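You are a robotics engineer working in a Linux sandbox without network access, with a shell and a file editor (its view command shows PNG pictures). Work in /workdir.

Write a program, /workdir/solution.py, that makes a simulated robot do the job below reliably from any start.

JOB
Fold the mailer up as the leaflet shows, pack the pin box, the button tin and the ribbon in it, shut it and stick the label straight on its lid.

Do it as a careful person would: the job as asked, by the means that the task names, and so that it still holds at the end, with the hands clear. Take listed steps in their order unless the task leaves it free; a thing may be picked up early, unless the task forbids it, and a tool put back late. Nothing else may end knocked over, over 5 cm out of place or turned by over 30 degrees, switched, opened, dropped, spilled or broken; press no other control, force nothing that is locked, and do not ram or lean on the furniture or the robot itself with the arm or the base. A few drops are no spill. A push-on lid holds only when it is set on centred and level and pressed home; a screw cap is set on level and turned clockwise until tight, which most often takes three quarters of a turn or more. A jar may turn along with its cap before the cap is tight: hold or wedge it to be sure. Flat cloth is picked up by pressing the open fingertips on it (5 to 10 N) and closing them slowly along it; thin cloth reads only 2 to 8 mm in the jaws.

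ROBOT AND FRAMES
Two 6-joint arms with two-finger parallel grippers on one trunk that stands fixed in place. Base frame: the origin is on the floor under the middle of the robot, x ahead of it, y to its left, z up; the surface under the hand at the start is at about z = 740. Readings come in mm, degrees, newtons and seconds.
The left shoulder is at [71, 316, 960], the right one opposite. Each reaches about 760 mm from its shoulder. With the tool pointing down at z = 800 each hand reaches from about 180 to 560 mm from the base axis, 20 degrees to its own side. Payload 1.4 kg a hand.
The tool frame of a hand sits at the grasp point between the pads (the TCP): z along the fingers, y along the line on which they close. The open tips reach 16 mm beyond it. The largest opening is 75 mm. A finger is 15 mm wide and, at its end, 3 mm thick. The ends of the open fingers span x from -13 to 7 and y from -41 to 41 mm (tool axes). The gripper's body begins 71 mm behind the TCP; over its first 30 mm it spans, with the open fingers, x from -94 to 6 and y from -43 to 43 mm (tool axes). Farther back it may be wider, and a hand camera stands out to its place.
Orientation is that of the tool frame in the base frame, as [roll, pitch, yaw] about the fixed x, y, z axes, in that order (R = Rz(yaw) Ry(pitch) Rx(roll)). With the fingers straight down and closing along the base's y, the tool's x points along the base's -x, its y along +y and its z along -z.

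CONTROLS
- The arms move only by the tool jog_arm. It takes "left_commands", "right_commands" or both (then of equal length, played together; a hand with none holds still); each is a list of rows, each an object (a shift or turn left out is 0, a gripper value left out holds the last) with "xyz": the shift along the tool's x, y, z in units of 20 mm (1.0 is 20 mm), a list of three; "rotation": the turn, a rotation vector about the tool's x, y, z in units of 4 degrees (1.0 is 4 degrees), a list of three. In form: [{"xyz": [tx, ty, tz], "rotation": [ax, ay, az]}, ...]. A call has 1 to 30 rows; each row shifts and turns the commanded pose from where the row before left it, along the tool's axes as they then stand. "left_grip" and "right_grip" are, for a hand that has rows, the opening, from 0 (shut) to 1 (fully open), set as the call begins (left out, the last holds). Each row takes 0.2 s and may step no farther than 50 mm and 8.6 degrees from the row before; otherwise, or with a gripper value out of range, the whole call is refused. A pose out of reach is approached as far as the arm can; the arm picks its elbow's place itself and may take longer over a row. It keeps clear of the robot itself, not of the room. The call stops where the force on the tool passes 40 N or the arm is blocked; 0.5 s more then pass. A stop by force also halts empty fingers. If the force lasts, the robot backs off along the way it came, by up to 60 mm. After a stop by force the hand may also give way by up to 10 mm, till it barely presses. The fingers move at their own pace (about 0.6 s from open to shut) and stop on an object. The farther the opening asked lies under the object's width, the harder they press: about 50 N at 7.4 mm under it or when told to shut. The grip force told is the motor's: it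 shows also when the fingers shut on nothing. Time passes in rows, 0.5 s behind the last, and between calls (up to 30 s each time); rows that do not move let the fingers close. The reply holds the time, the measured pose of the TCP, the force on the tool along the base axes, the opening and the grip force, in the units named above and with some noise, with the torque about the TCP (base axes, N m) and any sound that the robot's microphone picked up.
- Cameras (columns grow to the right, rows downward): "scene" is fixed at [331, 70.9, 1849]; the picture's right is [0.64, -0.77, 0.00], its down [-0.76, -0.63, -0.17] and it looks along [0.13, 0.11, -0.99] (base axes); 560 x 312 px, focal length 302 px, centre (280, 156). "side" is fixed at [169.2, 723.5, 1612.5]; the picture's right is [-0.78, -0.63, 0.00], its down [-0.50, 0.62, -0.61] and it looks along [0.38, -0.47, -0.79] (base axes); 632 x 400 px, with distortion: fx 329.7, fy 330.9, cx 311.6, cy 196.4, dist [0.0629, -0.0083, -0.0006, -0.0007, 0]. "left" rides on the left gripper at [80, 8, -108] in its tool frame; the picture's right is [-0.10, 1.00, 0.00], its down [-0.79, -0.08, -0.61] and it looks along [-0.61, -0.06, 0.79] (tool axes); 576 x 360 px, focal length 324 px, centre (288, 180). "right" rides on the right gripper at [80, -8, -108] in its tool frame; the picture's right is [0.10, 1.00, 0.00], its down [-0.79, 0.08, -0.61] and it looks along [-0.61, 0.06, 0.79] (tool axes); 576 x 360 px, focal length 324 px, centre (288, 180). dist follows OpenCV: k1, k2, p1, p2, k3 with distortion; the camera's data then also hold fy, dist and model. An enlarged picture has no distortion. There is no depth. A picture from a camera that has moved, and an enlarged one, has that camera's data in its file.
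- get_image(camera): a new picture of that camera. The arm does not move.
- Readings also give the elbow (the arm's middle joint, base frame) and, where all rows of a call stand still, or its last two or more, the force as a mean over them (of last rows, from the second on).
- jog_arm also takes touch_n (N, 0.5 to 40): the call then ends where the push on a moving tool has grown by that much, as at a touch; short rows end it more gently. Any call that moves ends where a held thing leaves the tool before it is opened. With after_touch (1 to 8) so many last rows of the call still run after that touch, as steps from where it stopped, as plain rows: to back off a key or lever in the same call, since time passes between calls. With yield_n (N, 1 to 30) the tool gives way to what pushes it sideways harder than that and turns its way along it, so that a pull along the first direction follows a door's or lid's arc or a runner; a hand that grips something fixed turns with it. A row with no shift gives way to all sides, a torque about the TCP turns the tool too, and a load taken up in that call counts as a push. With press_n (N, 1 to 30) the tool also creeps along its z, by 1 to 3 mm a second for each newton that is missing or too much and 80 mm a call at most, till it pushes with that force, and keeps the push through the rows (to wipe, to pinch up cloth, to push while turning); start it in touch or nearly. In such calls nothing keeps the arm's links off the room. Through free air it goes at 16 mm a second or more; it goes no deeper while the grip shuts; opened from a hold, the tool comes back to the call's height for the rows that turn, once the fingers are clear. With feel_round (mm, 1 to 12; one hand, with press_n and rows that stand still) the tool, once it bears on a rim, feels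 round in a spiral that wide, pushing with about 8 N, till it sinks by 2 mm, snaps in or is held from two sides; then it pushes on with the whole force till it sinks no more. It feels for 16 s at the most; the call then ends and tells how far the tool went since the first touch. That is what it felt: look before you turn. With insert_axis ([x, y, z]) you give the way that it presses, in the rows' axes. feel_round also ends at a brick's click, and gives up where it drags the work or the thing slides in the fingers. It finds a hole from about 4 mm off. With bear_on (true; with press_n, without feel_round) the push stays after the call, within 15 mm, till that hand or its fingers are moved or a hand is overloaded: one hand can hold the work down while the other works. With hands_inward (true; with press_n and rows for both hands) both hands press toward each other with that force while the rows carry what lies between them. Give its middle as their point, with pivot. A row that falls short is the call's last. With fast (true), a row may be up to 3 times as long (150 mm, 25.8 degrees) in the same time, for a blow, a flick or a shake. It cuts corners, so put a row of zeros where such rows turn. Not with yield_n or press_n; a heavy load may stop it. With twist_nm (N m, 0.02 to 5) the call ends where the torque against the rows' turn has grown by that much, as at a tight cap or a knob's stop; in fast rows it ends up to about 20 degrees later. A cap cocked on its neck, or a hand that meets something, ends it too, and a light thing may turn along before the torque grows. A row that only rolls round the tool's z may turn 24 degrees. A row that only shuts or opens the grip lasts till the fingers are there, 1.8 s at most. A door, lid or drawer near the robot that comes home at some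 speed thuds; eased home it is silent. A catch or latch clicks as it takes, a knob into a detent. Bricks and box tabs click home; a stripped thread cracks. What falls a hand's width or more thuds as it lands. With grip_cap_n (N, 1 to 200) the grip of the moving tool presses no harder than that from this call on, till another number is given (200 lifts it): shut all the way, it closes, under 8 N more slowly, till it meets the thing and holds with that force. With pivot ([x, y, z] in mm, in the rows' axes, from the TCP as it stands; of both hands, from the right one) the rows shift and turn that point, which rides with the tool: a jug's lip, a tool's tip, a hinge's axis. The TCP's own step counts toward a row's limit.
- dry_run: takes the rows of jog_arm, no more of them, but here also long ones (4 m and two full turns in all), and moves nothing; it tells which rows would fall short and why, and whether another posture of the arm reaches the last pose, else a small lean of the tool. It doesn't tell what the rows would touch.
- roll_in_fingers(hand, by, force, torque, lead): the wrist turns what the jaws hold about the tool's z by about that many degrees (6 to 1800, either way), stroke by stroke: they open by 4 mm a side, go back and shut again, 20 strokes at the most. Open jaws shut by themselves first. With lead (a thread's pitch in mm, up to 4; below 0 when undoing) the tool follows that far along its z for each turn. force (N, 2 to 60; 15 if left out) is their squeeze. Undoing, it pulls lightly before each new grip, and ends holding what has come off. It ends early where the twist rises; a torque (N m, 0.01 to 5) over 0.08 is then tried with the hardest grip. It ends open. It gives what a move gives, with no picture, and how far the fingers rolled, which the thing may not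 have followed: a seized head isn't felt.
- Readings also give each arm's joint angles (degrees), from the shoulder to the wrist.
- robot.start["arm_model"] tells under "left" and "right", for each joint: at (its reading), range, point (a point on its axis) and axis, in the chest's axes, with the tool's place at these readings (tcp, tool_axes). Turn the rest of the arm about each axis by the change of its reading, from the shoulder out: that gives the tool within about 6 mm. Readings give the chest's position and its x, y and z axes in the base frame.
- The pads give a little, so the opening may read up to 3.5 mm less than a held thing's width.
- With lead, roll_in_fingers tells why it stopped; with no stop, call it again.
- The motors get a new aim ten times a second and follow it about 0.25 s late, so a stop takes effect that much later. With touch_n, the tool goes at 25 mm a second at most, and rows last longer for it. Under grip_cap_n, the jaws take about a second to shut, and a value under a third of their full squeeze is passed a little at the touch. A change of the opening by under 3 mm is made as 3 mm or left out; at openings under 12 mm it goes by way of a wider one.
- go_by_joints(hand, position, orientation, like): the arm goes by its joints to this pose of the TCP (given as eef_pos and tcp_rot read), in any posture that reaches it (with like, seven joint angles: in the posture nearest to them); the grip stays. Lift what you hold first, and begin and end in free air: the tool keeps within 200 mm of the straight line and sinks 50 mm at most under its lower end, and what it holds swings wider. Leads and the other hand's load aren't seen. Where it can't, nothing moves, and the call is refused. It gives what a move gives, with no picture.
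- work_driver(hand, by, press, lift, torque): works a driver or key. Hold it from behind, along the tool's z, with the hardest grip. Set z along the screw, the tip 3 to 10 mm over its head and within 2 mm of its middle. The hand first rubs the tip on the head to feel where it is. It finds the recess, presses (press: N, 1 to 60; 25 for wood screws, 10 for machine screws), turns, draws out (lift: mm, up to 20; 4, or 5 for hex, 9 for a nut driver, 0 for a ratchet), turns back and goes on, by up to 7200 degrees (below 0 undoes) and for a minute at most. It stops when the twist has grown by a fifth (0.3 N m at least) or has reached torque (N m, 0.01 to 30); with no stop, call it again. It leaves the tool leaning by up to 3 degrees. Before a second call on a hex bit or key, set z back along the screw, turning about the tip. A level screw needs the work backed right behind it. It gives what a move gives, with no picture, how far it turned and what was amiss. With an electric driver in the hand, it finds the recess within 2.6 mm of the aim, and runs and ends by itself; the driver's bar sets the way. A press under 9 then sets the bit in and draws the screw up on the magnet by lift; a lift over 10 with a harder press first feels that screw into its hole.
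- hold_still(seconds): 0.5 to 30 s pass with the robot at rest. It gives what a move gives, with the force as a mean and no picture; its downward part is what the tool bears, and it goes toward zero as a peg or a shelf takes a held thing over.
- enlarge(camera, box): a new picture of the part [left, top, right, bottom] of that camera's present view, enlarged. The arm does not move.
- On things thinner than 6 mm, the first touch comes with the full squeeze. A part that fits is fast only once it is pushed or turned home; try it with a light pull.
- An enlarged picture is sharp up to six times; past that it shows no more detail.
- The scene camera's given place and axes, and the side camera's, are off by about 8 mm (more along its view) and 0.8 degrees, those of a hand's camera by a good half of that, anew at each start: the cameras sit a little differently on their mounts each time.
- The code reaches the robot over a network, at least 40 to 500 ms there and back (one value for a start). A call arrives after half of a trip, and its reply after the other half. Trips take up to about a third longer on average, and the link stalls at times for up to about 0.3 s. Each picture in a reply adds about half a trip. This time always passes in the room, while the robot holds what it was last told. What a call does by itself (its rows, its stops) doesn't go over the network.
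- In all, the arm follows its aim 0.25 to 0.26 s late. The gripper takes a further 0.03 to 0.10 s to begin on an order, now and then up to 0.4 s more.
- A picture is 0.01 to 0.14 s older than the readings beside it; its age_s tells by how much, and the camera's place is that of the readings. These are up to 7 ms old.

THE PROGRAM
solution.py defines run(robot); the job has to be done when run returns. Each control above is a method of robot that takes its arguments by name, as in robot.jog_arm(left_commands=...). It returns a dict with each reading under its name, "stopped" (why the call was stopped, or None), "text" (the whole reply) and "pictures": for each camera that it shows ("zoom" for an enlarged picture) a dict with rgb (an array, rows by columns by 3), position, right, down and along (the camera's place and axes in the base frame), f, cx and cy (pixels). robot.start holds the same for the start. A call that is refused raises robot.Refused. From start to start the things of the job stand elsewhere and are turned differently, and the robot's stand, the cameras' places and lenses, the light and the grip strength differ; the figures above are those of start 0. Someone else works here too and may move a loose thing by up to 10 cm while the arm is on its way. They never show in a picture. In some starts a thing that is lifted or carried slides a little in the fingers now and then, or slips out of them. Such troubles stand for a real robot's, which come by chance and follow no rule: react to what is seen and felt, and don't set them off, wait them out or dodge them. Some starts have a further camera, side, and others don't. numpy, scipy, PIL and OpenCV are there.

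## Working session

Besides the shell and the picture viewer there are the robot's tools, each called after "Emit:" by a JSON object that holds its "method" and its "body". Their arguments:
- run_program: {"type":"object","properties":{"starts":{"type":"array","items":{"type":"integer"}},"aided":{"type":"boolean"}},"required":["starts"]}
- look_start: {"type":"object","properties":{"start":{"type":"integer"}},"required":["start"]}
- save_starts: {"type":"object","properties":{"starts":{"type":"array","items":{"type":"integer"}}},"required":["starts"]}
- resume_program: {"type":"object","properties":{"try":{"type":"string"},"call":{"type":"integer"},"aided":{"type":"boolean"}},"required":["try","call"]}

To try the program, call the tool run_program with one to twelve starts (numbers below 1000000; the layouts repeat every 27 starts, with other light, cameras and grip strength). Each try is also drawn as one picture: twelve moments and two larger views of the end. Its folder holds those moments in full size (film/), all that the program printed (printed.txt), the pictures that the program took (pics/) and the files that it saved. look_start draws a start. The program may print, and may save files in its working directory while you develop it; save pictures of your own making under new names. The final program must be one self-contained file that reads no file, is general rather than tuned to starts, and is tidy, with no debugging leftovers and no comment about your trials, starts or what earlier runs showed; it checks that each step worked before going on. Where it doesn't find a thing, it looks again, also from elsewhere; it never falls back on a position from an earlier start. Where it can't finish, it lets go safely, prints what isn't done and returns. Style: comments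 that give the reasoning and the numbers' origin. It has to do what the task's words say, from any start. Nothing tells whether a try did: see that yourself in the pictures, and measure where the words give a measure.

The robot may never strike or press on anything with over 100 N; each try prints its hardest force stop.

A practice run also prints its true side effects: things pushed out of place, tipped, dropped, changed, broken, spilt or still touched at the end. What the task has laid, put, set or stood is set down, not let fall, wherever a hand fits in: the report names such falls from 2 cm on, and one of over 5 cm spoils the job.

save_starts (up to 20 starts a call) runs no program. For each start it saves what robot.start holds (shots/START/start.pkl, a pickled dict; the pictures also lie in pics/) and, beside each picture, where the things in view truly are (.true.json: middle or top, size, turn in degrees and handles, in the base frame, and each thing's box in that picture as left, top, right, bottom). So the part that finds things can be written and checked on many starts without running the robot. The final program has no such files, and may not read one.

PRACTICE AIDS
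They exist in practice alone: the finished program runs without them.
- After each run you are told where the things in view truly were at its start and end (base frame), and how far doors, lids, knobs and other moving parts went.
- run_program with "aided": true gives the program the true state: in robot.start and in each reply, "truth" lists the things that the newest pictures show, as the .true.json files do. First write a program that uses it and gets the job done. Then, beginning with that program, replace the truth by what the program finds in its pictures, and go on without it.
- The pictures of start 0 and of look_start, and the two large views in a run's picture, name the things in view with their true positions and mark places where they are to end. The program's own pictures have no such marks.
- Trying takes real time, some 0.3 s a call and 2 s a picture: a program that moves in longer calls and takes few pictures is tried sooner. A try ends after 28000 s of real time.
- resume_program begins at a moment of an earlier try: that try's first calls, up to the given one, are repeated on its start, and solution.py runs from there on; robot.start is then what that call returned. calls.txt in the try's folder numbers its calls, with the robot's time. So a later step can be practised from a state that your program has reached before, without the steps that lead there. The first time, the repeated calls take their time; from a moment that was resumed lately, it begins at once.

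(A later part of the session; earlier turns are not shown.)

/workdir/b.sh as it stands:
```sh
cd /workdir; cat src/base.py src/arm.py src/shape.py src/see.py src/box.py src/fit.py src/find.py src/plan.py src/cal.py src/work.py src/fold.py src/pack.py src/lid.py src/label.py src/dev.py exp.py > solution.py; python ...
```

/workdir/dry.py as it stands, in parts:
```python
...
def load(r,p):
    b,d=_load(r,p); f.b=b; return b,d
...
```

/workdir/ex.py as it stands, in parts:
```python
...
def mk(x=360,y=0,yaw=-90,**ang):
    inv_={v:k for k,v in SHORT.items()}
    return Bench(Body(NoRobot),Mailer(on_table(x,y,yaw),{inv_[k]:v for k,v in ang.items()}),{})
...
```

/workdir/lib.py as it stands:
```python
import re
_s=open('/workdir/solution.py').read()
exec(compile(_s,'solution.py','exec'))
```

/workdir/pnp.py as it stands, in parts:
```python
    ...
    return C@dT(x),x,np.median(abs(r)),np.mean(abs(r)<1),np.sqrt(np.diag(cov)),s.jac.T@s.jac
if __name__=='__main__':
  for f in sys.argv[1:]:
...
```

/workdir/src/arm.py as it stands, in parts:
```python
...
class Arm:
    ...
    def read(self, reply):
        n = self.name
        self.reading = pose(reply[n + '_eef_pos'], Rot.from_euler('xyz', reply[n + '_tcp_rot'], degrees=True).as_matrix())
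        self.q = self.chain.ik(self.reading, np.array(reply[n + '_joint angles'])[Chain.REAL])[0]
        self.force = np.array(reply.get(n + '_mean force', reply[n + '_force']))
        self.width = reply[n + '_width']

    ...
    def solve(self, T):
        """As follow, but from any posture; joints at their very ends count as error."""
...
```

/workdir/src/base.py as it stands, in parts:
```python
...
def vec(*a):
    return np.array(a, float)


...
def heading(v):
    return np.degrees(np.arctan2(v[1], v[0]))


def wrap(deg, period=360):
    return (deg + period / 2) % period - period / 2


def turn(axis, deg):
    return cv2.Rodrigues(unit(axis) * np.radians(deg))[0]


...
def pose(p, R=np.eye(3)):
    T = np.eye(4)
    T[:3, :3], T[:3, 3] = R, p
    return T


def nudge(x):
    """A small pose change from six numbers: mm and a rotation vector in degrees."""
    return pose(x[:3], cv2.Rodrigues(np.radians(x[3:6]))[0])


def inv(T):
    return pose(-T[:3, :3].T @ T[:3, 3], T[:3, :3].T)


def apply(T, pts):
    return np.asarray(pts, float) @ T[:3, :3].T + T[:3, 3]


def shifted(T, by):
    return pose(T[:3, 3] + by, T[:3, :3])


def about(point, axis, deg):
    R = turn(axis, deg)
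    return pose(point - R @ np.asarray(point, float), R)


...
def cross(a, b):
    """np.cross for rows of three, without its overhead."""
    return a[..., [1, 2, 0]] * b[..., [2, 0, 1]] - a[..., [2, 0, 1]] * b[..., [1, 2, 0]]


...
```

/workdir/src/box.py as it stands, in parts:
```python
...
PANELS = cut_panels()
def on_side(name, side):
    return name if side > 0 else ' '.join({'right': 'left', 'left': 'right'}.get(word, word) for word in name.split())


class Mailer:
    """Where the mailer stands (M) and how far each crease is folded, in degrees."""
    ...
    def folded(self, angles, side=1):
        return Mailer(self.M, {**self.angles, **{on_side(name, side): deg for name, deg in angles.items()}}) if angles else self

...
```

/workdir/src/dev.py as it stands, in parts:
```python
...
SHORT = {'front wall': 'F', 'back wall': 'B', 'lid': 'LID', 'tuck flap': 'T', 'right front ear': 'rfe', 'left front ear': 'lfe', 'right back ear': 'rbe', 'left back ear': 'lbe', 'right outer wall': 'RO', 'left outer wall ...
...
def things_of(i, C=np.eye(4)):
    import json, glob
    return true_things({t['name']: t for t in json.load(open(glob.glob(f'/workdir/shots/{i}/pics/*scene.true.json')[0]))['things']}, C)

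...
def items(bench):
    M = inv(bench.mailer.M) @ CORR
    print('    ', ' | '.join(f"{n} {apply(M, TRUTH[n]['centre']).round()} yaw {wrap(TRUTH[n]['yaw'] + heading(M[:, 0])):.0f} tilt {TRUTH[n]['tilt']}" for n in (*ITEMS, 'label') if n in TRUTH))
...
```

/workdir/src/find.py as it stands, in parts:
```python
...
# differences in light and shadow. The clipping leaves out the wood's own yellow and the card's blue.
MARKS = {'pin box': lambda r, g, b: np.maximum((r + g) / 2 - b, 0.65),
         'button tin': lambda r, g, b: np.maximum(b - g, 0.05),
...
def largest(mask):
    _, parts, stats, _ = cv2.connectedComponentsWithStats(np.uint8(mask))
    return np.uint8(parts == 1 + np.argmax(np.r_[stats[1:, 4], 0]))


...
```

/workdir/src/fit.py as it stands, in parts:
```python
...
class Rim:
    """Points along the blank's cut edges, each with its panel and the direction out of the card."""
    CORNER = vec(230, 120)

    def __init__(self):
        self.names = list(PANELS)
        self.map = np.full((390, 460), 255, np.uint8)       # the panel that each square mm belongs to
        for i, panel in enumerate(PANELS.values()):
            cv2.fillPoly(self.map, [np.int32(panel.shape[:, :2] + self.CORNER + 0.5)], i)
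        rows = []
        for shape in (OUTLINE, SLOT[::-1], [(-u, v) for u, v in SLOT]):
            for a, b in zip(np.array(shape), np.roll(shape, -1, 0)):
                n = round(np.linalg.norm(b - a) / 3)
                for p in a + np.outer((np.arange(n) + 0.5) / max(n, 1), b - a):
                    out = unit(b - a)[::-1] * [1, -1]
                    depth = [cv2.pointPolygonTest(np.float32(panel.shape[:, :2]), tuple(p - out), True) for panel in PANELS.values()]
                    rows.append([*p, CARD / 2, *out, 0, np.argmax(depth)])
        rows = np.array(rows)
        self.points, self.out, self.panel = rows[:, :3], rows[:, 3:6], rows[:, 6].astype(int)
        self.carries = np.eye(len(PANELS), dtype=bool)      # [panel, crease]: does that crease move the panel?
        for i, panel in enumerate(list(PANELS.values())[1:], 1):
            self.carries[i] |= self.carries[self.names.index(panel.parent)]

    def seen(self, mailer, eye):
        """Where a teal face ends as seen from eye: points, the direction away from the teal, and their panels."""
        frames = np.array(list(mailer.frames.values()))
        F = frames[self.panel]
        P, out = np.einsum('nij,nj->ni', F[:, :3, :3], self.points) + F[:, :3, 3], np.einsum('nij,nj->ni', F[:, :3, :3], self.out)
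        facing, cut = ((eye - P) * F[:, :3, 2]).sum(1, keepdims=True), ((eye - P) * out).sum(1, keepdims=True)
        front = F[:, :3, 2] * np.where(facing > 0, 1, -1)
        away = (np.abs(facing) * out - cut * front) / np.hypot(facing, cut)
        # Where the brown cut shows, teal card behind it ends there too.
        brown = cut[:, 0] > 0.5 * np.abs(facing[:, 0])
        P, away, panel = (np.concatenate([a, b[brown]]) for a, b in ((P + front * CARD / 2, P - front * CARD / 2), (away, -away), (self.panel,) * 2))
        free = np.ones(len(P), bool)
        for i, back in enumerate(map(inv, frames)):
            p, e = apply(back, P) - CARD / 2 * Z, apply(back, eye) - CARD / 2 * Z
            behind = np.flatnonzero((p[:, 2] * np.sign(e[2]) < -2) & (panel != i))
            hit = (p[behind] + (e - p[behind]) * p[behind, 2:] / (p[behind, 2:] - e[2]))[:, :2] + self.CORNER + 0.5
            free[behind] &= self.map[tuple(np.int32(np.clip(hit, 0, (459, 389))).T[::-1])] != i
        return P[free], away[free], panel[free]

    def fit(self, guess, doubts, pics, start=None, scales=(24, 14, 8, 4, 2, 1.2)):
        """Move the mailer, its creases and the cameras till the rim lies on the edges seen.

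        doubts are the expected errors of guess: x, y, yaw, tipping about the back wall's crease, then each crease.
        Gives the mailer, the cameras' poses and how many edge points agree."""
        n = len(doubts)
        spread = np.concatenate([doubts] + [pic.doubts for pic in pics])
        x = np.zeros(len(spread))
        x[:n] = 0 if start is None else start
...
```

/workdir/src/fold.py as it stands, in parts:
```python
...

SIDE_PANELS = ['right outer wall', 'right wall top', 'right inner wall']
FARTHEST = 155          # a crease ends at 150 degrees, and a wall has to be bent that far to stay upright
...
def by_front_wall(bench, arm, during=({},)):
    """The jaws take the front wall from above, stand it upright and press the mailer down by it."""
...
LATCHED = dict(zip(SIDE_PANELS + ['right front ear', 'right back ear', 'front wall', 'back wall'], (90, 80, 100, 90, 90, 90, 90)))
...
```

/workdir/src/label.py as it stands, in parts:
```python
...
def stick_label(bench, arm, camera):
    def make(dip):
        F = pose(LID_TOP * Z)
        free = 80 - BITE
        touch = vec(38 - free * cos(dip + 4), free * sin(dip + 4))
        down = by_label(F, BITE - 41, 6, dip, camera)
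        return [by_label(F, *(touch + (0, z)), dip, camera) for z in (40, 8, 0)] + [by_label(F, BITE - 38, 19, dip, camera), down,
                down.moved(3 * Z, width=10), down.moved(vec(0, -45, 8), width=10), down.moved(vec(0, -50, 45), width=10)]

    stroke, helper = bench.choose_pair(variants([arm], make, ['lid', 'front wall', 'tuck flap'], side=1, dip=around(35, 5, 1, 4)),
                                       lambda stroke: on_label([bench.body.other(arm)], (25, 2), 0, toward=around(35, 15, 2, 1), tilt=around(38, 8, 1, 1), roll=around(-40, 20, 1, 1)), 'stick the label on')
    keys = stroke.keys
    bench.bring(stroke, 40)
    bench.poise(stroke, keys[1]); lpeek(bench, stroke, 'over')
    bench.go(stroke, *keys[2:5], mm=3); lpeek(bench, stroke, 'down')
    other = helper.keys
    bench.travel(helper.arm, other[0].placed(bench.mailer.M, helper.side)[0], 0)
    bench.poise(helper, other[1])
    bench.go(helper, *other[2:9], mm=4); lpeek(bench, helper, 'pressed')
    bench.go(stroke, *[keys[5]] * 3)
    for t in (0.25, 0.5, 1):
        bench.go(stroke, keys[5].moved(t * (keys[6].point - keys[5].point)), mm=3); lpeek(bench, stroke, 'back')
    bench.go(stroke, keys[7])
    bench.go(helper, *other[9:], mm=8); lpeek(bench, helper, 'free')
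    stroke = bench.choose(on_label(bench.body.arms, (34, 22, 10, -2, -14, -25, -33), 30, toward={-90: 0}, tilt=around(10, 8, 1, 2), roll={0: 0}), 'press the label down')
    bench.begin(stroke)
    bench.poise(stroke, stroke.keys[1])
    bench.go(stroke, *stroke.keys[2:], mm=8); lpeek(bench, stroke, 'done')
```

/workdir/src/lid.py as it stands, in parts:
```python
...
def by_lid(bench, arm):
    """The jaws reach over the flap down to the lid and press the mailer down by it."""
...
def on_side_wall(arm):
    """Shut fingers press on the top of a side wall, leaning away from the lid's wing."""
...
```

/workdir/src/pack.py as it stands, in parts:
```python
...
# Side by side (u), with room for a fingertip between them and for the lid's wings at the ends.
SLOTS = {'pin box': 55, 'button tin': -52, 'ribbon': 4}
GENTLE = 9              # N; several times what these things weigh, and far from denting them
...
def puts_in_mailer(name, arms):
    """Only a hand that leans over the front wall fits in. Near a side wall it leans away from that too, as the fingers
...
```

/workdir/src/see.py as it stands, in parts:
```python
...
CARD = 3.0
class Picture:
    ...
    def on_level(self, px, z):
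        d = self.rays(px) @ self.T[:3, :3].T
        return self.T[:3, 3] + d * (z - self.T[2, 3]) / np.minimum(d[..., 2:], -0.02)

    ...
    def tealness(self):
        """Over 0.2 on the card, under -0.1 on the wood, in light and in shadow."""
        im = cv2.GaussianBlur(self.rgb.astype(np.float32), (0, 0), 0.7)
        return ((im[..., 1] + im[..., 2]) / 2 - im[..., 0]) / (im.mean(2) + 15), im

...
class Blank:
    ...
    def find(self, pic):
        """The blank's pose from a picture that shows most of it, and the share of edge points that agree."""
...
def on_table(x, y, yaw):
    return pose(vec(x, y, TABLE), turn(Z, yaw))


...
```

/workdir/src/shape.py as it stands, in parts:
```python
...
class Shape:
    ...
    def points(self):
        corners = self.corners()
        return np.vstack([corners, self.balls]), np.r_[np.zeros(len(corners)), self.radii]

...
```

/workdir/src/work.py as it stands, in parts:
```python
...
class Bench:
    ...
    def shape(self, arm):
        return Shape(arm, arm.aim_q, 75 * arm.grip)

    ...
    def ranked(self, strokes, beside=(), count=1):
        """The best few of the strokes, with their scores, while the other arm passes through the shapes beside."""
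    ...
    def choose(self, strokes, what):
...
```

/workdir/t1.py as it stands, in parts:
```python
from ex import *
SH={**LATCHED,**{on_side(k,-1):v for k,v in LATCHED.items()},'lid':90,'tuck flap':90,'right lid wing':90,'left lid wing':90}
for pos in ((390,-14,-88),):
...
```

View /workdir/m1.png

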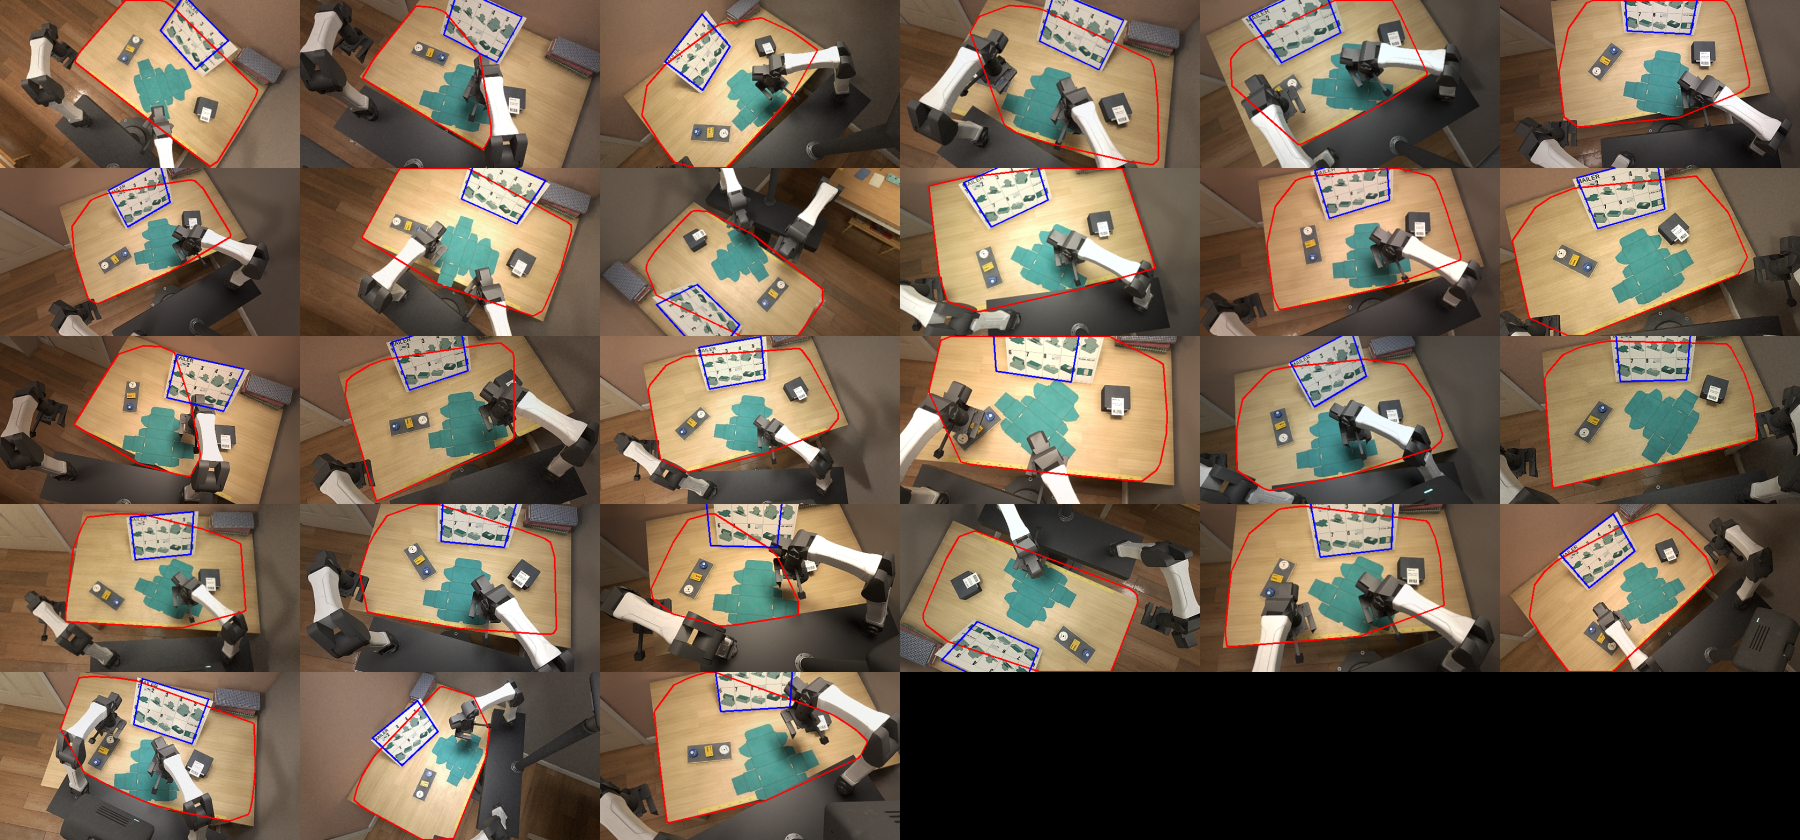

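```bash
cd /workdir && cat > t3.py <<'E'
from lib import *
import json,glob
LAY=pickle.load(open('lay.pkl','rb'))
for i in range(27):
    st=pickle.load(open(f'shots/{i}/start.pkl','rb')); pic=Picture(st['pictures']['scene'])
    th={t['name']: t for t in json.load(open(glob.glob(f'/workdir/shots/{i}/pics/*scene.true.json')[0]))['things']}
    r,g,b=pic.logs; y=(r+g)/2-b; bx=th['pin box'].get('box')
    M,tab,leaf=LAY[i]; F=things_of(i); uv=lambda T:(inv(on_table(400,0,-90))@T)[:2,3].round()
    print(i,[k for k,p in st['pictures'].items() if 'dist' in p and k!='side'],bx and round(float(np.percentile(y[bx[1]:bx[3],bx[0]:bx[2]],70)),2),round(float(np.median(y[(g>5)&(r-b>.3)])),2),'M',M[:2,3],round(heading(M[:,0])),'feeder',F['feeder'].T[:2,3].round(),'board',F['board'].T[:2,3].round(),round(wrap(heading(F['board'].T[:,1]),180)),'cam',pic.T[:3,3].round(-1),round(pic.f),np.round([st['left_eef_pos'][1],st['right_eef_pos'][1]]))
E
python3 t3.py | sed 's/\.\([] ]\)/\1/g; s/  */ /g'
```

```text
0 [] 0.8 0.41 M [471 129] -121 feeder [ 592 -212] board [587 434] 9 cam [ 330 70 1850] 302 [609 -22]
1 [] 1.06 0.39 M [318 -38] -77 feeder [ 493 -275] board [526 271] -85 cam [ 120 -80 1750] 340 [ 490 -101]
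2 [] 0.82 0.4 M [342 -5] -86 feeder [ 616 -287] board [394 350] 46 cam [ 120 260 1770] 319 [512 -30]
3 [] None 0.39 M [325 150] -77 feeder [ 519 -145] board [336 498] -78 cam [ 100 -20 1780] 392 [334 12]
4 [] 0.87 0.34 M [299 51] -123 feeder [ 457 -279] board [469 397] -83 cam [ 180 150 1790] 360 [326 -9]
5 [] 0.85 0.35 M [362 95] -105 feeder [ 570 -165] board [592 403] -43 cam [ 280 170 1790] 344 [527 -27]
6 [] 0.79 0.39 M [434 -84] -106 feeder [ 544 -362] board [555 250] -86 cam [ 240 150 1810] 292 [ 474 -135]
7 [] 0.81 0.4 M [436 233] -160 feeder [ 611 -109] board [368 556] -72 cam [ 270 140 1820] 336 [307 12]
8 [] 0.76 0.38 M [356 19] -120 feeder [ 451 -348] board [529 302] -16 cam [ 670 210 1740] 272 [248 -47]
9 [] 0.66 0.38 M [290 108] -122 feeder [ 500 -216] board [339 440] 14 cam [ 160 120 1850] 364 [625 17]
10 [] 0.98 0.41 M [348 -54] -107 feeder [ 473 -388] board [601 220] -10 cam [ 270 110 1830] 364 [532 -96]
11 [] 1.03 0.42 M [420 94] -68 feeder [642 -39] board [541 492] 57 cam [ 250 140 1850] 402 [ 534 -359]
12 [] 1.05 0.46 M [ 306 -122] -88 feeder [ 436 -496] board [606 114] 6 cam [ 120 -120 1830] 329 [ 429 -261]
13 [] 0.97 0.43 M [365 -22] -98 feeder [ 577 -335] board [522 275] 86 cam [ 170 140 1790] 358 [ 492 -116]
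14 [] 0.83 0.38 M [390 88] -99 feeder [ 667 -226] board [473 448] -46 cam [ 70 90 2170] 429 [609 -14]
15 [] 0.51 0.43 M [471 67] -111 feeder [ 710 -259] board [381 319] -29 cam [ 290 -40 1810] 429 [280 -46]
16 [] 0.97 0.32 M [300 124] -87 feeder [ 491 -205] board [498 426] 12 cam [ 40 80 1820] 374 [624 33]
17 [] 0.94 0.39 M [478 -97] -44 feeder [ 614 -360] board [571 300] -42 cam [ 130 90 1840] 410 [ 541 -448]
18 [] 0.92 0.42 M [432 -18] -117 feeder [ 522 -279] board [456 370] 53 cam [ 50 90 2150] 429 [582 -86]
19 [] 0.87 0.36 M [359 32] -83 feeder [ 584 -247] board [530 335] 48 cam [ 160 60 1770] 352 [511 -54]
20 [] 1.13 0.48 M [258 156] -104 feeder [ 458 -146] board [458 446] -34 cam [ 30 230 1710] 358 [537 20]
21 [] 0.75 0.35 M [339 -6] -98 feeder [ 508 -371] board [589 304] 75 cam [ 480 110 1860] 362 [565 -52]
22 [] 1.2 0.45 M [450 -38] -134 feeder [ 504 -376] board [692 272] -40 cam [ 220 40 1740] 389 [ 186 -113]
23 [] 0.84 0.45 M [416 38] -100 feeder [ 598 -240] board [428 416] 14 cam [ 140 260 2140] 429 [ 306 -383]
24 [] 1.0 0.35 M [293 13] -67 feeder [ 481 -190] board [344 350] -4 cam [ 10 -90 2010] 429 [294 -29]
25 [] 0.36 0.3 M [311 -24] -106 feeder [ 368 -321] board [562 228] 80 cam [ 340 320 1820] 275 [ 548 -112]
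26 [] 1.01 0.41 M [ 271 -105] -96 feeder [ 420 -419] board [510 151] 70 cam [ 80 140 1760] 402 [ 444 -223]
```

```bash
cd /workdir && sed -i 's/- b, 0.65)/- b, 0.5)/' src/find.py; ls runs/054_start2 | grep -v jpg | tr '\n' ' '; cut -c1-200 runs/054_start2/printed.txt | head -32; grep -l "crack(" *.py runs/*/*.py 2>/dev/null | head -5; grep -h "crack(b" *.py | head -5
```

```text
a.pkl calls.txt film film.png fw.pkl pics printed.txt solution.py   * slide the blank left {'toward': 180, 'tilt': 0, 'u': -124} {}
[70] pressed tip [-123.2   -8.2    5. ] w 56.1 f [ -0.2   0.1 -10. ]:  | M -0.1 0.0 -0.0 
[73] slid [-107.6   61.6    3. ] tip [-107.    59.7    4.4] w 55.8 f [  0.9   4.7 -10.6]: LT=0 | M 12.5 45.1 -5.5 
[76] eased tip [-106.7   60.8    4. ] w 56.1 f [-0.1  0.6 -1.9]: LT=0 | M 12.5 45.1 -5.5 
[79] slid: LT=0 | M -3.0 -15.3 -1.1 
  * slide the blank left {'toward': 180, 'tilt': 0, 'u': -124} {}
[89] pressed tip [-124.1   -8.8    4.6] w 55.8 f [ -0.1   0.2 -11.1]: LT=0 | M -0.0 0.0 0.0 
[92] slid [-121.1    5.     3. ] tip [-122.9    3.5    4.1] w 56.1 f [  1.2   4.6 -11. ]: LT=0 | M 2.8 10.1 -0.3 
[95] eased tip [-123.2    5.2    4.5] w 56.1 f [ 0.3  0.5 -2.5]: LT=0 | M 2.8 10.1 -0.3 
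[98] slid: LT=0 | M 0.0 -5.3 -1.3 
  * lift the right back ear right {'deg': 46, 'tilt': 24} {}
[110] tipped tip [87.1 72.8  7.4] w 41.2 f [ -0.4  -0.1 -20.1]: rbe=47 | M -2.3 -0.2 0.3 
[113] c: rbe=17 | M -3.3 -0.2 0.3 
  * lift the left back ear right {'deg': 60, 'tilt': 24} {'reach': 13}
[127] tipped tip [82.  75.4  7.5] w 40.3 f [ -2.3  -1.6 -17.5]: lbe=59 LT=0 | M 3.3 0.1 -0.3 
[130] c: lbe=28 LT=0 | M 25.0 -8.5 -0.3 tilt 9 
  * lift the right inner wall right {'deg': 50, 'tilt': 0} {'table': 13, 'reach': 11}
[143] tipped tip [155.6 -28.8   5.1] w 58.1 f [  0.1  -0.1 -20.6]: rfe=1 rbe=17 RT=1 RI=53 rw=1 | M -3.1 14.1 1.0 
[146] c: rfe=1 rbe=17 RI=24 rw=1 | M -3.4 14.1 1.0 
  * lift the left inner wall left {'deg': 43, 'tilt': 8} {'table': 14}
[161] tipped tip [155.4 -30.9   6.7] w 59.7 f [  0.1   0.5 -20.2]: lbe=28 LT=0 LI=44 | M -1.0 -0.0 -0.2 
[164] c: lbe=28 LT=0 LI=19 | M -1.0 -0.0 -0.2 
  * lift the right front ear right {'deg': 46, 'tilt': 8} {'table': 13, 'aim': 8, 'reach': 13}
[179] tipped tip [ 85.4 -79.1   5.8] w 42.9 f [ -0.7   0.3 -18.9]: rfe=47 rbe=17 RI=24 rw=1 | M -3.4 0.9 -0.4 
[182] c: rfe=22 rbe=17 RI=24 rw=1 | M -3.6 0.9 -0.4 
SAVED a call 184
  * fold the front wall right (16, -1, array([[ 6, 15, 23, 32, 40, 49, 57], [34, 34, 41, 41, 48, 55, 62]])) {'things': 13, 'aim': 5, 'card': 1, 'reach': 14}
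[189] shut tip [105.1 -78.2  17.4] w 2.0 f [ 0.8  0.  -0.9]: F=4 rfe=33 rbe=17 RI=24 rw=0 | M -5.2 8.9 -1.9 
[193] held tip [ 97.9 -46.9  43.2] w 2.0 f [-0.4 -1.6 -6. ]: F=54 rfe=60 rbe=17 RI=24 rw=0 | M -6.4 6.8 0.0 
[198] front wall: rfe=33 RT=-2 RI=18 | M -6.3 7.9 -0.9 
  * fold the front wall left (40, 1, array([[ 30,38,47,56,65,73,82,91,99, 108, 117, 125, 134, 143, 151, 160], [ 24,17, 3, 3, 3, 3, 3, 3,-4, -11, -18, -25, -32, -39, -46, -53]])) {'things': 7, 'aim': 9
[209] shut tip [107.5 -75.5  28.1] w 2.0 f [-0.1  0.6 -1.6]: F=28 rfe=33 lfe=24 lbe=28 LI=19 lw=1 | M 4.2 3.2 1.0 
solution.py
runs/029_start2/solution.py
runs/030_start2/solution.py
runs/031_start2/solution.py
runs/032_start2/solution.py
def crack(bench, side, name, edge, v):
```

```bash
cd /workdir && tail -22 runs/054_start2/solution.py | cut -c1-220; tail -22 runs/064_start2/solution.py | cut -c1-220; tail -9 runs/067_start2/solution.py | cut -c1-200; mkdir -p old && cp -r src old/src_077
```

```text
    for a in body.arms:
        if 'wanted' not in d[a.name]: a.wanted = a.aim_q
    return Bench(body, Mailer(d['M'], d.get('angles')), THINGS2), d
def keep(bench, tag, **kw):
    save(bench.body, tag, M=bench.mailer.M, angles=bench.mailer.angles, things=bench.things, **kw)
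CORR = on_table(343.8, -8, -85.61) @ inv(on_table(342.1, -5, -85.69))
THINGS2 = np.vstack([block(on_table(576,-270,-113)@pose(43*Y),(120,118,75)), block(on_table(394,351,136),(100,230,24))])
def run(robot):
    bench, d = resume(robot, '008_start2/cal.pkl'); L, R = arms = bench.body.arms
    PEEK.update(cams=('side', 'scene'))
    for i in range(2): slide(bench, on_table(405, -20, -90)); peek(bench, 'slid', update=True)
    crack(bench, 1, 'right back ear', 134.6, 75); peek(bench, 'c', update=True)
    crack(bench, -1, 'right back ear', 134.6, 75); peek(bench, 'c', update=True)
    crack(bench, 1, 'right inner wall', 220.2, -28); peek(bench, 'c', update=True)
    crack(bench, -1, 'right inner wall', 220.2, -28); peek(bench, 'c', update=True)
    crack(bench, 1, 'right front ear', 134.6, -75); peek(bench, 'c', update=True)
    keep(bench, 'a')
    for wall in ('front wall', 'back wall'):
        for i in range(4):
            if bench.mailer.angles[wall] > 87: break
            turn_wall(bench, wall); bench.rest(*arms); peek(bench, wall, update=True)
        keep(bench, wall[0] + 'w')
    print(f'<{n}> at {bench.mailer.M[:2, 3].round()} {heading(bench.mailer.M[:, 0]):.0f}', compare(bench.mailer, t))
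def place_scene(bench):
    bench.rest(*bench.body.arms); bench.scene = Picture(bench.body.robot.start['pictures']['scene']).T
    pic = bench.close_up('scene', bench.mailer.points(PANELS), 50); pic.doubts = vec(8, 8, 16, 1, 1, 1)
    _, (bench.scene,), agree = RIM.fit(bench.mailer, np.full(20, 1e-3), [pic]); print('scene', agree, (inv(pic.T) @ bench.scene)[:3, 3])
def zoom(bench, cam, at, size=12):
    pic = bench.close_up(cam, apply(bench.mailer.M, [at]), size); cv2.imwrite(f's{bench.body.robot.n:03d}_z.jpg', pic.rgb[..., ::-1])
def look(bench):
    bench.survey()
    if TRUTH: bench.mailer = Mailer(true_mailer(bench.mailer).M, bench.mailer.angles)
def run(robot):
    bench, d = resume(robot, '061_start2/b.pkl'); L, R = arms = bench.body.arms
    PEEK.update(cams=('side',), size=130)
    def grab(arm): take_hold(bench, bench.choose(by_front_wall(bench, arm), 'hold'))
    ears = ('right front ear', 'right back ear')
    grab(L); carry(bench, on_table(390, -25, -90))
    for ear in ears: fold_ear(bench, R, ear)
    release(bench); look(bench); grab(R)
    for ear in ears: fold_ear(bench, L, ear)
    raise_side(bench, L); release(bench); look(bench); keep(bench, 'e'); grab(L)
    raise_side(bench, R); roll_side(bench, R); release(bench); look(bench); grab(R)
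    roll_side(bench, L); release(bench); look(bench); keep(bench, 'box')
def run(robot):
    bench, d = resume(robot, '065_start2/packed.pkl'); L, R = arms = bench.body.arms
    PEEK.update(cams=('side',), size=130, at=(0, 10, 90)); only_lid()
    for a, b in ((L, R), (R, L)):
        take_hold(bench, bench.choose(by_lid(bench, a), 'hold'))
        fold_wing(bench, b); release(bench); look(bench)
    keep(bench, 'wings')
    fold_flap(bench); look(bench); keep(bench, 'flap')
    tuck_in(bench); look(bench); keep(bench, "shut")
```

```bash
cd /workdir && sh b.sh && cat > maps.py <<'E'
from ex import *
import multiprocessing as mp
def cost(pos,ang,fn,*a):
    b=mk(*pos); b.mailer=b.mailer.folded(ang).folded(ang,-1); out=[]
    def cp(strokes,*r):
        f=b.ranked(strokes); out.append(f[0][0] if f else 99); raise Stop
    b.choose=b.choose_pair=cp
    try: fn(b,*[b.body.right if x=='R' else x for x in a])
    except Stop: pass
    return out[0]
UP={'front wall':90,'back wall':88,'right inner wall':20}; EARS={**UP,'right front ear':88,'right back ear':88}; W={**LATCHED,'right lid wing':90}
SH={**W,'lid':90,'tuck flap':90}
STEPS={'crk rbe':({},crack,1,'right back ear',134.6,75),'crk rfe':({},crack,1,'right front ear',134.6,-75),'crk RI':({},crack,1,'right inner wall',220.2,-28),
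'B0':({'right back ear':22,'right inner wall':20},turn_wall,'back wall',160),'B42':({'back wall':42,'right back ear':22,'right inner wall':20},turn_wall,'back wall',160),
'F0':({'back wall':88,'right front ear':22,'right inner wall':20,'right back ear':-14},turn_wall,'front wall',160),'F60':({'back wall':88,'front wall':60,'right inner wall':20,'right back ear':-14},turn_wall,'front wall',160),
'holdF':(UP,lambda b,a:b.choose(by_front_wall(b,a),''),'R'),'rfe':({**UP,'right front ear':-10,'right back ear':-14},fold_ear,'R','right front ear'),'rbe':({**UP,'right front ear':88,'right back ear':-14},fold_ear,'R','right back ear'),
'raise':(EARS,raise_side,'R'),'roll':({**EARS,'right outer wall':50},roll_side,'R'),
'putpinL':(LATCHED,lambda b:b.choose(puts_in_mailer('pin box',[b.body.left]),'')),'puttinL':(LATCHED,lambda b:b.choose(puts_in_mailer('button tin',[b.body.left]),'')),
'holdLid':(LATCHED,lambda b,a:b.choose(by_lid(b,a),''),'R'),'wing':(LATCHED,fold_wing,'R'),'flap':(W,fold_flap),'tuck':({**W,'lid':-8,'tuck flap':68},tuck_in),
'sidehold':(W,lambda b,a:b.choose(on_side_wall(a),''),'R'),'label':(SH,stick_label,'R',1)}
XS=(300,335,370,405,440,475); YS=((150,-90),(75,-90),(0,-90),(-75,-90),(-150,-90),(0,-75),(0,-105))
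def one(k): return k,np.array([[cost((x,*y),*STEPS[k]) for y in YS] for x in XS])
if __name__=='__main__':
    res=dict(mp.Pool(2).map(one,list(STEPS),1)); pickle.dump(res,open('maps.pkl','wb'))
    ks=list(res)
    for i in range(0,len(ks),5):
        print('    '+' | '.join(f'{k:20s}' for k in ks[i:i+5]))
        for j,x in enumerate(XS): print(x,' | '.join(' '.join(f'{v:2.0f}' if v<99 else ' .' for v in res[k][j]) for k in ks[i:i+5]))
E
export OMP_NUM_THREADS=1 OPENBLAS_NUM_THREADS=1; time timeout 570 python3 maps.py
```

```text
    crk rbe              | crk rfe              | crk RI               | B0                   | B42                 
300  0  0  3  6  2  2  2 |  .  .  .  .  .  .  . | 13  7  4  2  2  0  . | 24 24 24 24 24 24 24 |  6  7  9  7  6  6  6
335  0  0  4  6  2  6  4 |  . 33 21 10  4 10  . |  2  5  1  0  0  0 23 | 26 24 24 24 26 24 24 |  6  6  7  6  6  4  4
370  0  2  6  6  4  6  6 |  2  2  4  5  0  5  2 |  0  5  2  0  0  0  6 | 24 25 25 25 26 24 24 |  3  4  4  4  4  4  4
405  2  4 11  6  4  6  6 |  0  0  0  4  1  4  0 |  0  4  2  0  0  0  5 | 27 29 30 29 27 24 24 |  3  4  4  4  3  .  .
440  4  6 15  7  4  8 18 |  0  0  2  5  2  4  0 |  1  6  3  0  0  2  5 | 30 30 28 30 30 24 24 |  .  5  6  5  .  .  .
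475  6 15 18  8  6 14 30 |  0  0  4  6  2  4  2 |  2  6  4  2  0  2  6 | 30 30 29 30 30 26 26 |  . 23  . 23  .  .  .
    F0                   | F60                  | holdF                | rfe                  | rbe                 
300  .  .  .  .  . 37 37 |  8 11 14 11  8 11 10 |  1  1  1  1  1  1 12 |  .  .  .  .  . 20  . | 22 22 22 22 22  9  .
335  .  .  .  .  . 34 34 |  7  9 12  9  7  9  9 |  1  1  1  1  1  1  1 |  .  .  .  .  .  7  . |  9  9  9  9  9  9  .
370 36 36 36 36 36 32 32 |  7  9 10  9  7  9  9 |  1  1  1  1  1  1  1 | 17 17 17 17 17  7  . |  9  9  9  9  9  9 11
405 25 32 32 32 25 11 11 |  7 10 10 11  7  9  9 |  1  1  1  1  1  1  1 |  7  7  7  7  7  7  . |  9  9  9  9  9  9  9
440  9 12 26 12  9 11 11 |  9 11 10 11  9  9  9 |  1  1  1  1  1  1  1 |  7  7  7  7  7  7  7 |  9  9  9  9  9  9  9
475  9 11 14 11  9 13 13 |  9 11 10 11  9 10 10 |  1  1  1  1  1  1  1 |  7  7  7  7  7  7  7 |  9  9  9  9  9  9  9
    raise                | roll                 | putpinL              | puttinL              | holdLid             
300  3  3  3  3  3  3  . |  .  .  .  .  .  .  . |  .  .  .  .  .  .  . |  .  .  .  .  .  .  . |  0  0  0  0  0  0  0
335  3  3  3  3  3  3 19 |  .  .  .  .  .  3  . | 22 22 22 22 22 15 17 | 25 25 25 25 25 22  8 |  0  0  0  0  0  0  0
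370  3  3  3  3  4  3  3 |  4  4  4  3  4  3  . |  3  3  3  3  3  3  3 |  3  3  3  3  3  3  3 |  0  0  0  0  0  1  0
405  3  3  3  3  4  4  3 |  3  3  3  3  3  3  8 |  3  3  3  3  3  3  3 |  3  3  3  3  3  3  3 |  1  0  0  0  0 14  0
440  3  3  3  3  4  4  3 |  3  3  3  3  3  3  4 |  3  3  3  3  3  3  3 |  3  3  3  3  3  3  3 |  8  1  1  1  5  .  0
475  3  3  3  4  4  5  3 |  3  3  3  3  3  3  3 |  3  3  3  3  4  3  3 |  3  3  3  3  4  3  3 |  .  .  4 10  .  .  0
    wing                 | flap                 | tuck                 | sidehold             | label               
300  0  0  0  1  2  0  0 |  4  2  2  2  4  2  2 |  .  .  .  .  .  .  . |  . 20  5  1  0  0 19 | 27 27 27 27 27  . 23
335  0  0  0  1  2  0  0 |  4  2  3  2  4  1  1 |  4  5  4  5  4  1  1 |  1  0  0  0  0  0 24 |  8  8  8  8  8 23  7
370  0  0  0  0  2  1  0 |  2  2  1  2  2  1  1 |  2  0  0  0  2  0  0 |  0  0  0  0  0  0  2 |  2  2  2  2  2  6  1
405  0  0  0  0  1  1  0 |  4  2  4  2  4  1  1 |  3  1  1  1  3  0  0 |  0  0  0  0  0  0  0 |  0  0  0  0  0  0  0
440  0  0  0  0  1  1  0 |  5  4  2  4  5  2  2 |  .  2  2  2  .  1  1 |  0  0  0  0  0  0  0 |  0  0  0  0  0  0  0
475  0  0  0  1  2  .  0 |  .  5  5  5  .  2  2 |  .  .  .  .  .  2  2 |  0  0  0  0  0  0  0 |  0  0  0  0  0  0  0
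real	4m1.204s
user	7m55.940s
sys	0m0.115s
```

```bash
cd /workdir
python3 - <<'E'
s=open('src/fit.py').read()
s=s.replace('''    """Points along the blank's cut edges, each with its panel and the direction out of the card."""''','''    """Points along the blank's cut edges and creases, each with its panel and the direction across the edge."""''')
s=s.replace('''        rows = np.array(rows)
        self.points, self.out, self.panel = rows[:, :3], rows[:, 3:6], rows[:, 6].astype(int)
''','''        cuts = len(rows)
        for i, panel in enumerate(list(PANELS.values())[1:], 1):
            ends = panel.shape[np.abs(panel.shape @ panel.out - panel.at) < 1] @ panel.axis
            rows += [[*(panel.hinge + t * panel.axis), *panel.out, i] for t in np.arange(ends.min() + 1.5, ends.max(), 3)]
        rows = np.array(rows)
        self.points, self.out, self.panel, self.cut = rows[:, :3], rows[:, 3:6], rows[:, 6].astype(int), np.arange(len(rows)) < cuts
        self.parent = np.array([self.names.index(panel.parent or 'floor') for panel in PANELS.values()])[self.panel]
''')
i=s.index('    def seen(');j=s.index('        free = np.ones(len(P), bool)')
s=s[:i]+'''    def seen(self, mailer, eye):
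        """Where a teal face ends as seen from eye: points, the direction away from the teal, and their panels."""
        frames = np.array(list(mailer.frames.values()))
        F = frames[self.panel]
        P = np.einsum('nij,nj->ni', F[:, :3, :3], self.points) + F[:, :3, 3]
        out, before = (np.einsum('nij,nj->ni', G[:, :3, :3], self.out) for G in (F, frames[self.parent]))
        facing, cut = ((eye - P) * F[:, :3, 2]).sum(1, keepdims=True), ((eye - P) * out).sum(1, keepdims=True)
        front = F[:, :3, 2] * np.where(facing > 0, 1, -1)
        away = (np.abs(facing) * out - cut * front) / np.hypot(facing, cut)
        # Where the brown cut shows, teal card behind it ends there too. A crease is an edge if both its panels lie to one side.
        brown = self.cut & (cut[:, 0] > 0.5 * np.abs(facing[:, 0]))
        ridge = ~self.cut & ((before * away).sum(1) < 0)
        P, away, panel = (np.concatenate([a[self.cut], b[brown], c[ridge]]) for a, b, c in (
            (P + front * CARD / 2, P - front * CARD / 2, P - away * CARD / 2), (away, -away, -away), (self.panel,) * 3))
'''+s[j:]
i=s.index('    def fit(')
s=s[:i]+'''    def match(self, mailer, camera, pic, scale):
        """For each edge point of the picture: the rim's point that is most like it, its miss in mm, and how far to trust it."""
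        R, eye = camera[:3, :3], camera[:3, 3]
        P, away, panel = self.seen(mailer, eye)
        c, m = (P - eye) @ R, away @ R
        rays, normals = pic.edges
        depth, weight = c[:, 2].mean(), 6 + 2 * scale
        tree = cKDTree(np.c_[depth * c[:, :2] / c[:, 2:], weight * m[:, :2] / np.linalg.norm(m[:, :2], axis=1, keepdims=True)])
        far, i = tree.query(np.c_[depth * rays[:, :2], weight * normals])
        miss = (m[i] * (c[i] - rays * c[i, 2:])).sum(1)
        return P[i], away[i], panel[i], miss, (far < 3 + 2.5 * scale) / (1 + (miss / scale) ** 2) ** 2

    def agreement(self, mailer, cameras, pics, scale):
        return sum(self.match(mailer, camera, pic, scale)[-1].sum() for camera, pic in zip(cameras, pics))

    def fit(self, guess, doubts, pics, scales=(24, 14, 8, 4, 2, 1.2)):
        """Move the mailer, its creases and the cameras till the rim lies on the edges seen.

        doubts are the expected errors of guess: x, y, yaw, tipping about the back wall's crease, then each crease.
        Gives how many edge points agree, the mailer and the cameras' poses."""
        n = len(doubts)
        spread = np.concatenate([doubts] + [pic.doubts for pic in pics])
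        x = np.zeros(len(spread))
        for scale in np.repeat(scales, 3):
            M = shifted(guess.M @ pose(0 * Z, turn(Z, x[2])), vec(x[0], x[1], 0)) @ about(49 * Y, X, -x[3])
            mailer = Mailer(M, {name: guess.angles[name] + change for name, change in zip(self.names[1:], x[4:n])})
            hinges = [(M[:3, 3], Z), (apply(M, 49 * Y), -M[:3, 0])]
            hinges += [(apply(F, PANELS[name].hinge), F[:3, :3] @ PANELS[name].axis) for name, F in list(mailer.frames.items())[1:]]
            at, axis = map(np.array, zip(*hinges))
            A, b, cameras = np.diag(spread ** -2), -x * spread ** -2, []
            for k, pic in enumerate(pics):
                own = slice(n + 6 * k, n + 6 * k + 6)
                cameras.append(pic.T @ nudge(x[own]))
                R, eye = cameras[k][:3, :3], cameras[k][:3, 3]
                P, away, panel, miss, trust = self.match(mailer, cameras[k], pic, scale)
                J = np.zeros((len(P), len(x)))
                J[:, :2] = away[:, :2]
                J[:, 2:n] = np.radians(cross(P, away) @ axis.T - away @ cross(axis, at).T)
                J[:, 4:n] *= self.carries[panel, 1:]
                J[:, own] = -np.c_[away @ R, np.radians(cross(P - eye, away) @ R)]
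                # Neighbouring points share their errors, so each counts for a fraction only.
                JW = J.T * trust / (2 + 1.2 * scale) ** 2
                A, b = A + JW @ J, b - JW @ miss
            x += np.linalg.solve(A, b)
        return self.agreement(mailer, cameras, pics, 2), mailer, cameras

    def search(self, guess, pics, loose):
        """As fit, but the mailer may have been moved far, and the creases named in loose may have any angle.

        Gives the mailer and the share of the edges seen that it explains."""
        doubts = np.r_[15, 15, 6, 3, [6 if name in loose else 1.5 for name in self.names[1:]]]
        edges = max(300, sum(len(pic.edges[0]) for pic in pics))
        better = functools.partial(max, key=lambda found: found[0])
        best = self.fit(guess, doubts, pics)
        if best[0] < 0.6 * edges:
            middle = guess.points(PANELS).mean(0)
            card = np.argwhere(largest(pics[0].tealness()[0] > 0.2))[::9, ::-1]
            shift = pics[0].on_level(card, middle[2]).mean(0) - middle if len(card) else 0 * Z
            for yaw in (0, 20, -20, 40, -40):
                best = better(best, self.fit(Mailer(shifted(about(middle, Z, yaw) @ guess.M, shift), guess.angles), doubts, pics))
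        for name in loose:
            _, mailer, cameras = best
            others = [mailer.folded({name: deg}) for deg in range(-20, 125, 10) if abs(deg - mailer.angles[name]) > 7]
            scores = [self.agreement(other, cameras, pics, 7) for other in others]
            if max(scores) > self.agreement(mailer, cameras, pics, 7) + 2:
                found = self.fit(others[np.argmax(scores)], doubts, pics, (8, 4, 2, 1.2))
                best = found if found[0] > best[0] + 6 else best
        return best[1], best[0] / edges


RIM = Rim()
'''
open('src/fit.py','w').write(s)
E
sh b.sh; cat > t4.py <<'E'
from lib import *
import glob,time,sys,multiprocessing as mp
def one(f):
    d=pickle.load(open(f,'rb')); pics=[]
    for p in d['pics']:
        q=Picture.__new__(Picture); q.__dict__.update(p); pics.append(q)
    g=Mailer(*d['guess']); t=Mailer(*d['true']); t0=time.time()
    loose=[n for n in RIM.names[1:] if 'top' not in n and not (g.angles['left inner wall']>80 and on_side(n,-1 if 'left' in n else 1) in LATCHED)]
    if len(sys.argv)>1: g=Mailer(g.M@pose(vec(35,-30,0),turn(Z,25)),g.angles)
    m,sh=RIM.search(g,pics,loose)
    e=inv(t.M)@m.M
    return f"{f[5:8]}/{f[-7:-4]} {sh:.2f} {time.time()-t0:.0f}s {e[0,3]:.1f} {e[1,3]:.1f} {heading(e[:,0]):.1f} "+' '.join(f'{v}={m.angles[k]:.0f}({t.angles[k]:.0f})' for k,v in SHORT.items() if abs(m.angles[k]-t.angles[k])>2.5)
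if __name__=='__main__':
    for r in mp.Pool(2).map(one,sorted(glob.glob('runs/*/v0*.pkl'))[::1 if len(sys.argv)==1 else 3],1): print(r)
E
export OMP_NUM_THREADS=1 OPENBLAS_NUM_THREADS=1; timeout 500 python3 t4.py; timeout 200 python3 t4.py x
```

```text
056/190 0.50 2s -0.1 -0.3 -0.1 lbe=30(28)
056/211 0.48 2s -0.3 -0.2 0.2 rfe=25(22)
056/232 0.47 2s 0.1 0.5 -0.0 rfe=25(22)
056/253 0.47 2s 0.2 -0.3 -0.2 lbe=-13(26)
056/275 0.50 2s 0.4 0.4 -0.3 F=19(15) lbe=-13(26)
056/295 0.52 2s 0.5 -0.3 -0.4 F=77(73) B=77(81)
061/317 0.50 2s 0.9 -0.1 -0.1 F=74(71) B=76(79) lbe=-16(-14)
061/339 0.51 2s -0.6 -0.0 -0.3 T=3(-0)
064/385 0.53 2s 0.1 0.1 -0.3 F=73(70)
064/432 0.64 1s 0.9 0.6 0.1 lbe=83(90)
064/487 0.63 1s 0.4 0.7 -0.4 RT=80(83)
064/527 0.66 1s -1.0 -0.7 -0.5 RT=78(83) LT=80(83) LI=100(97)
065/638 0.45 2s -0.5 0.2 -0.6 LID=32(-1) rw=122(-1) lw=120(0)
066/672 0.40 1s -0.6 0.7 -0.0 rw=99(103)
066/706 0.44 1s -0.0 2.7 0.1 LID=-4(-1)
066/729 0.56 1s 0.3 0.3 0.0 LID=-6(-1)
067/674 0.44 2s 0.2 0.5 -0.6 LID=5(-1) T=111(-0)
067/705 0.45 1s -0.4 0.6 -0.1 LID=4(-1) T=110(-0) lw=94(89)
067/729 0.54 1s 0.2 0.1 -0.3 
067/785 0.32 1s 6.0 -3.6 -0.5 B=89(93) LID=94(53) T=85(29) rw=81(92) lw=69(89)
068/733 0.53 1s 0.3 0.2 0.1 
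068/791 0.46 2s -2.9 0.3 -0.1 F=88(85) B=98(91) LID=13(-2) T=24(67) rw=70(92) lw=87(72)
069/770 0.47 2s -3.0 -0.1 -0.1 F=88(85) B=96(91) LID=18(-2) T=-10(68) lw=91(72)
070/792 0.40 1s 21.3 8.2 -0.7 LID=108(18) T=90(83) LO=94(91)
071/799 0.63 2s 0.1 0.2 0.3 
072/822 0.50 2s -1.7 0.1 0.3 B=94(91) LID=33(91) T=95(88)
077/357 0.53 2s -0.6 -0.2 -0.3 F=74(71)
056/190 0.50 2s -0.1 -0.3 -0.1 lbe=30(28)
056/253 0.47 2s 0.2 -0.3 -0.2 lbe=-13(26)
061/317 0.50 2s 0.9 -0.1 -0.1 F=74(71) B=76(79) lbe=-16(-14)
064/432 0.64 2s 0.9 0.6 0.1 lbe=83(90) RI=23(20)
065/638 0.45 2s -0.4 0.2 -0.6 LID=32(-1) rw=122(-1) lw=120(0)
066/729 0.56 1s 0.3 0.3 0.0 LID=-6(-1)
067/729 0.53 1s 0.8 0.5 -0.4 
068/791 0.32 1s 6.9 0.2 -0.3 B=94(91) LID=92(-2) T=93(67) lw=91(72)
071/799 0.36 1s 22.7 14.4 0.2 B=94(91) LID=98(23) T=66(54) lw=49(89)
```

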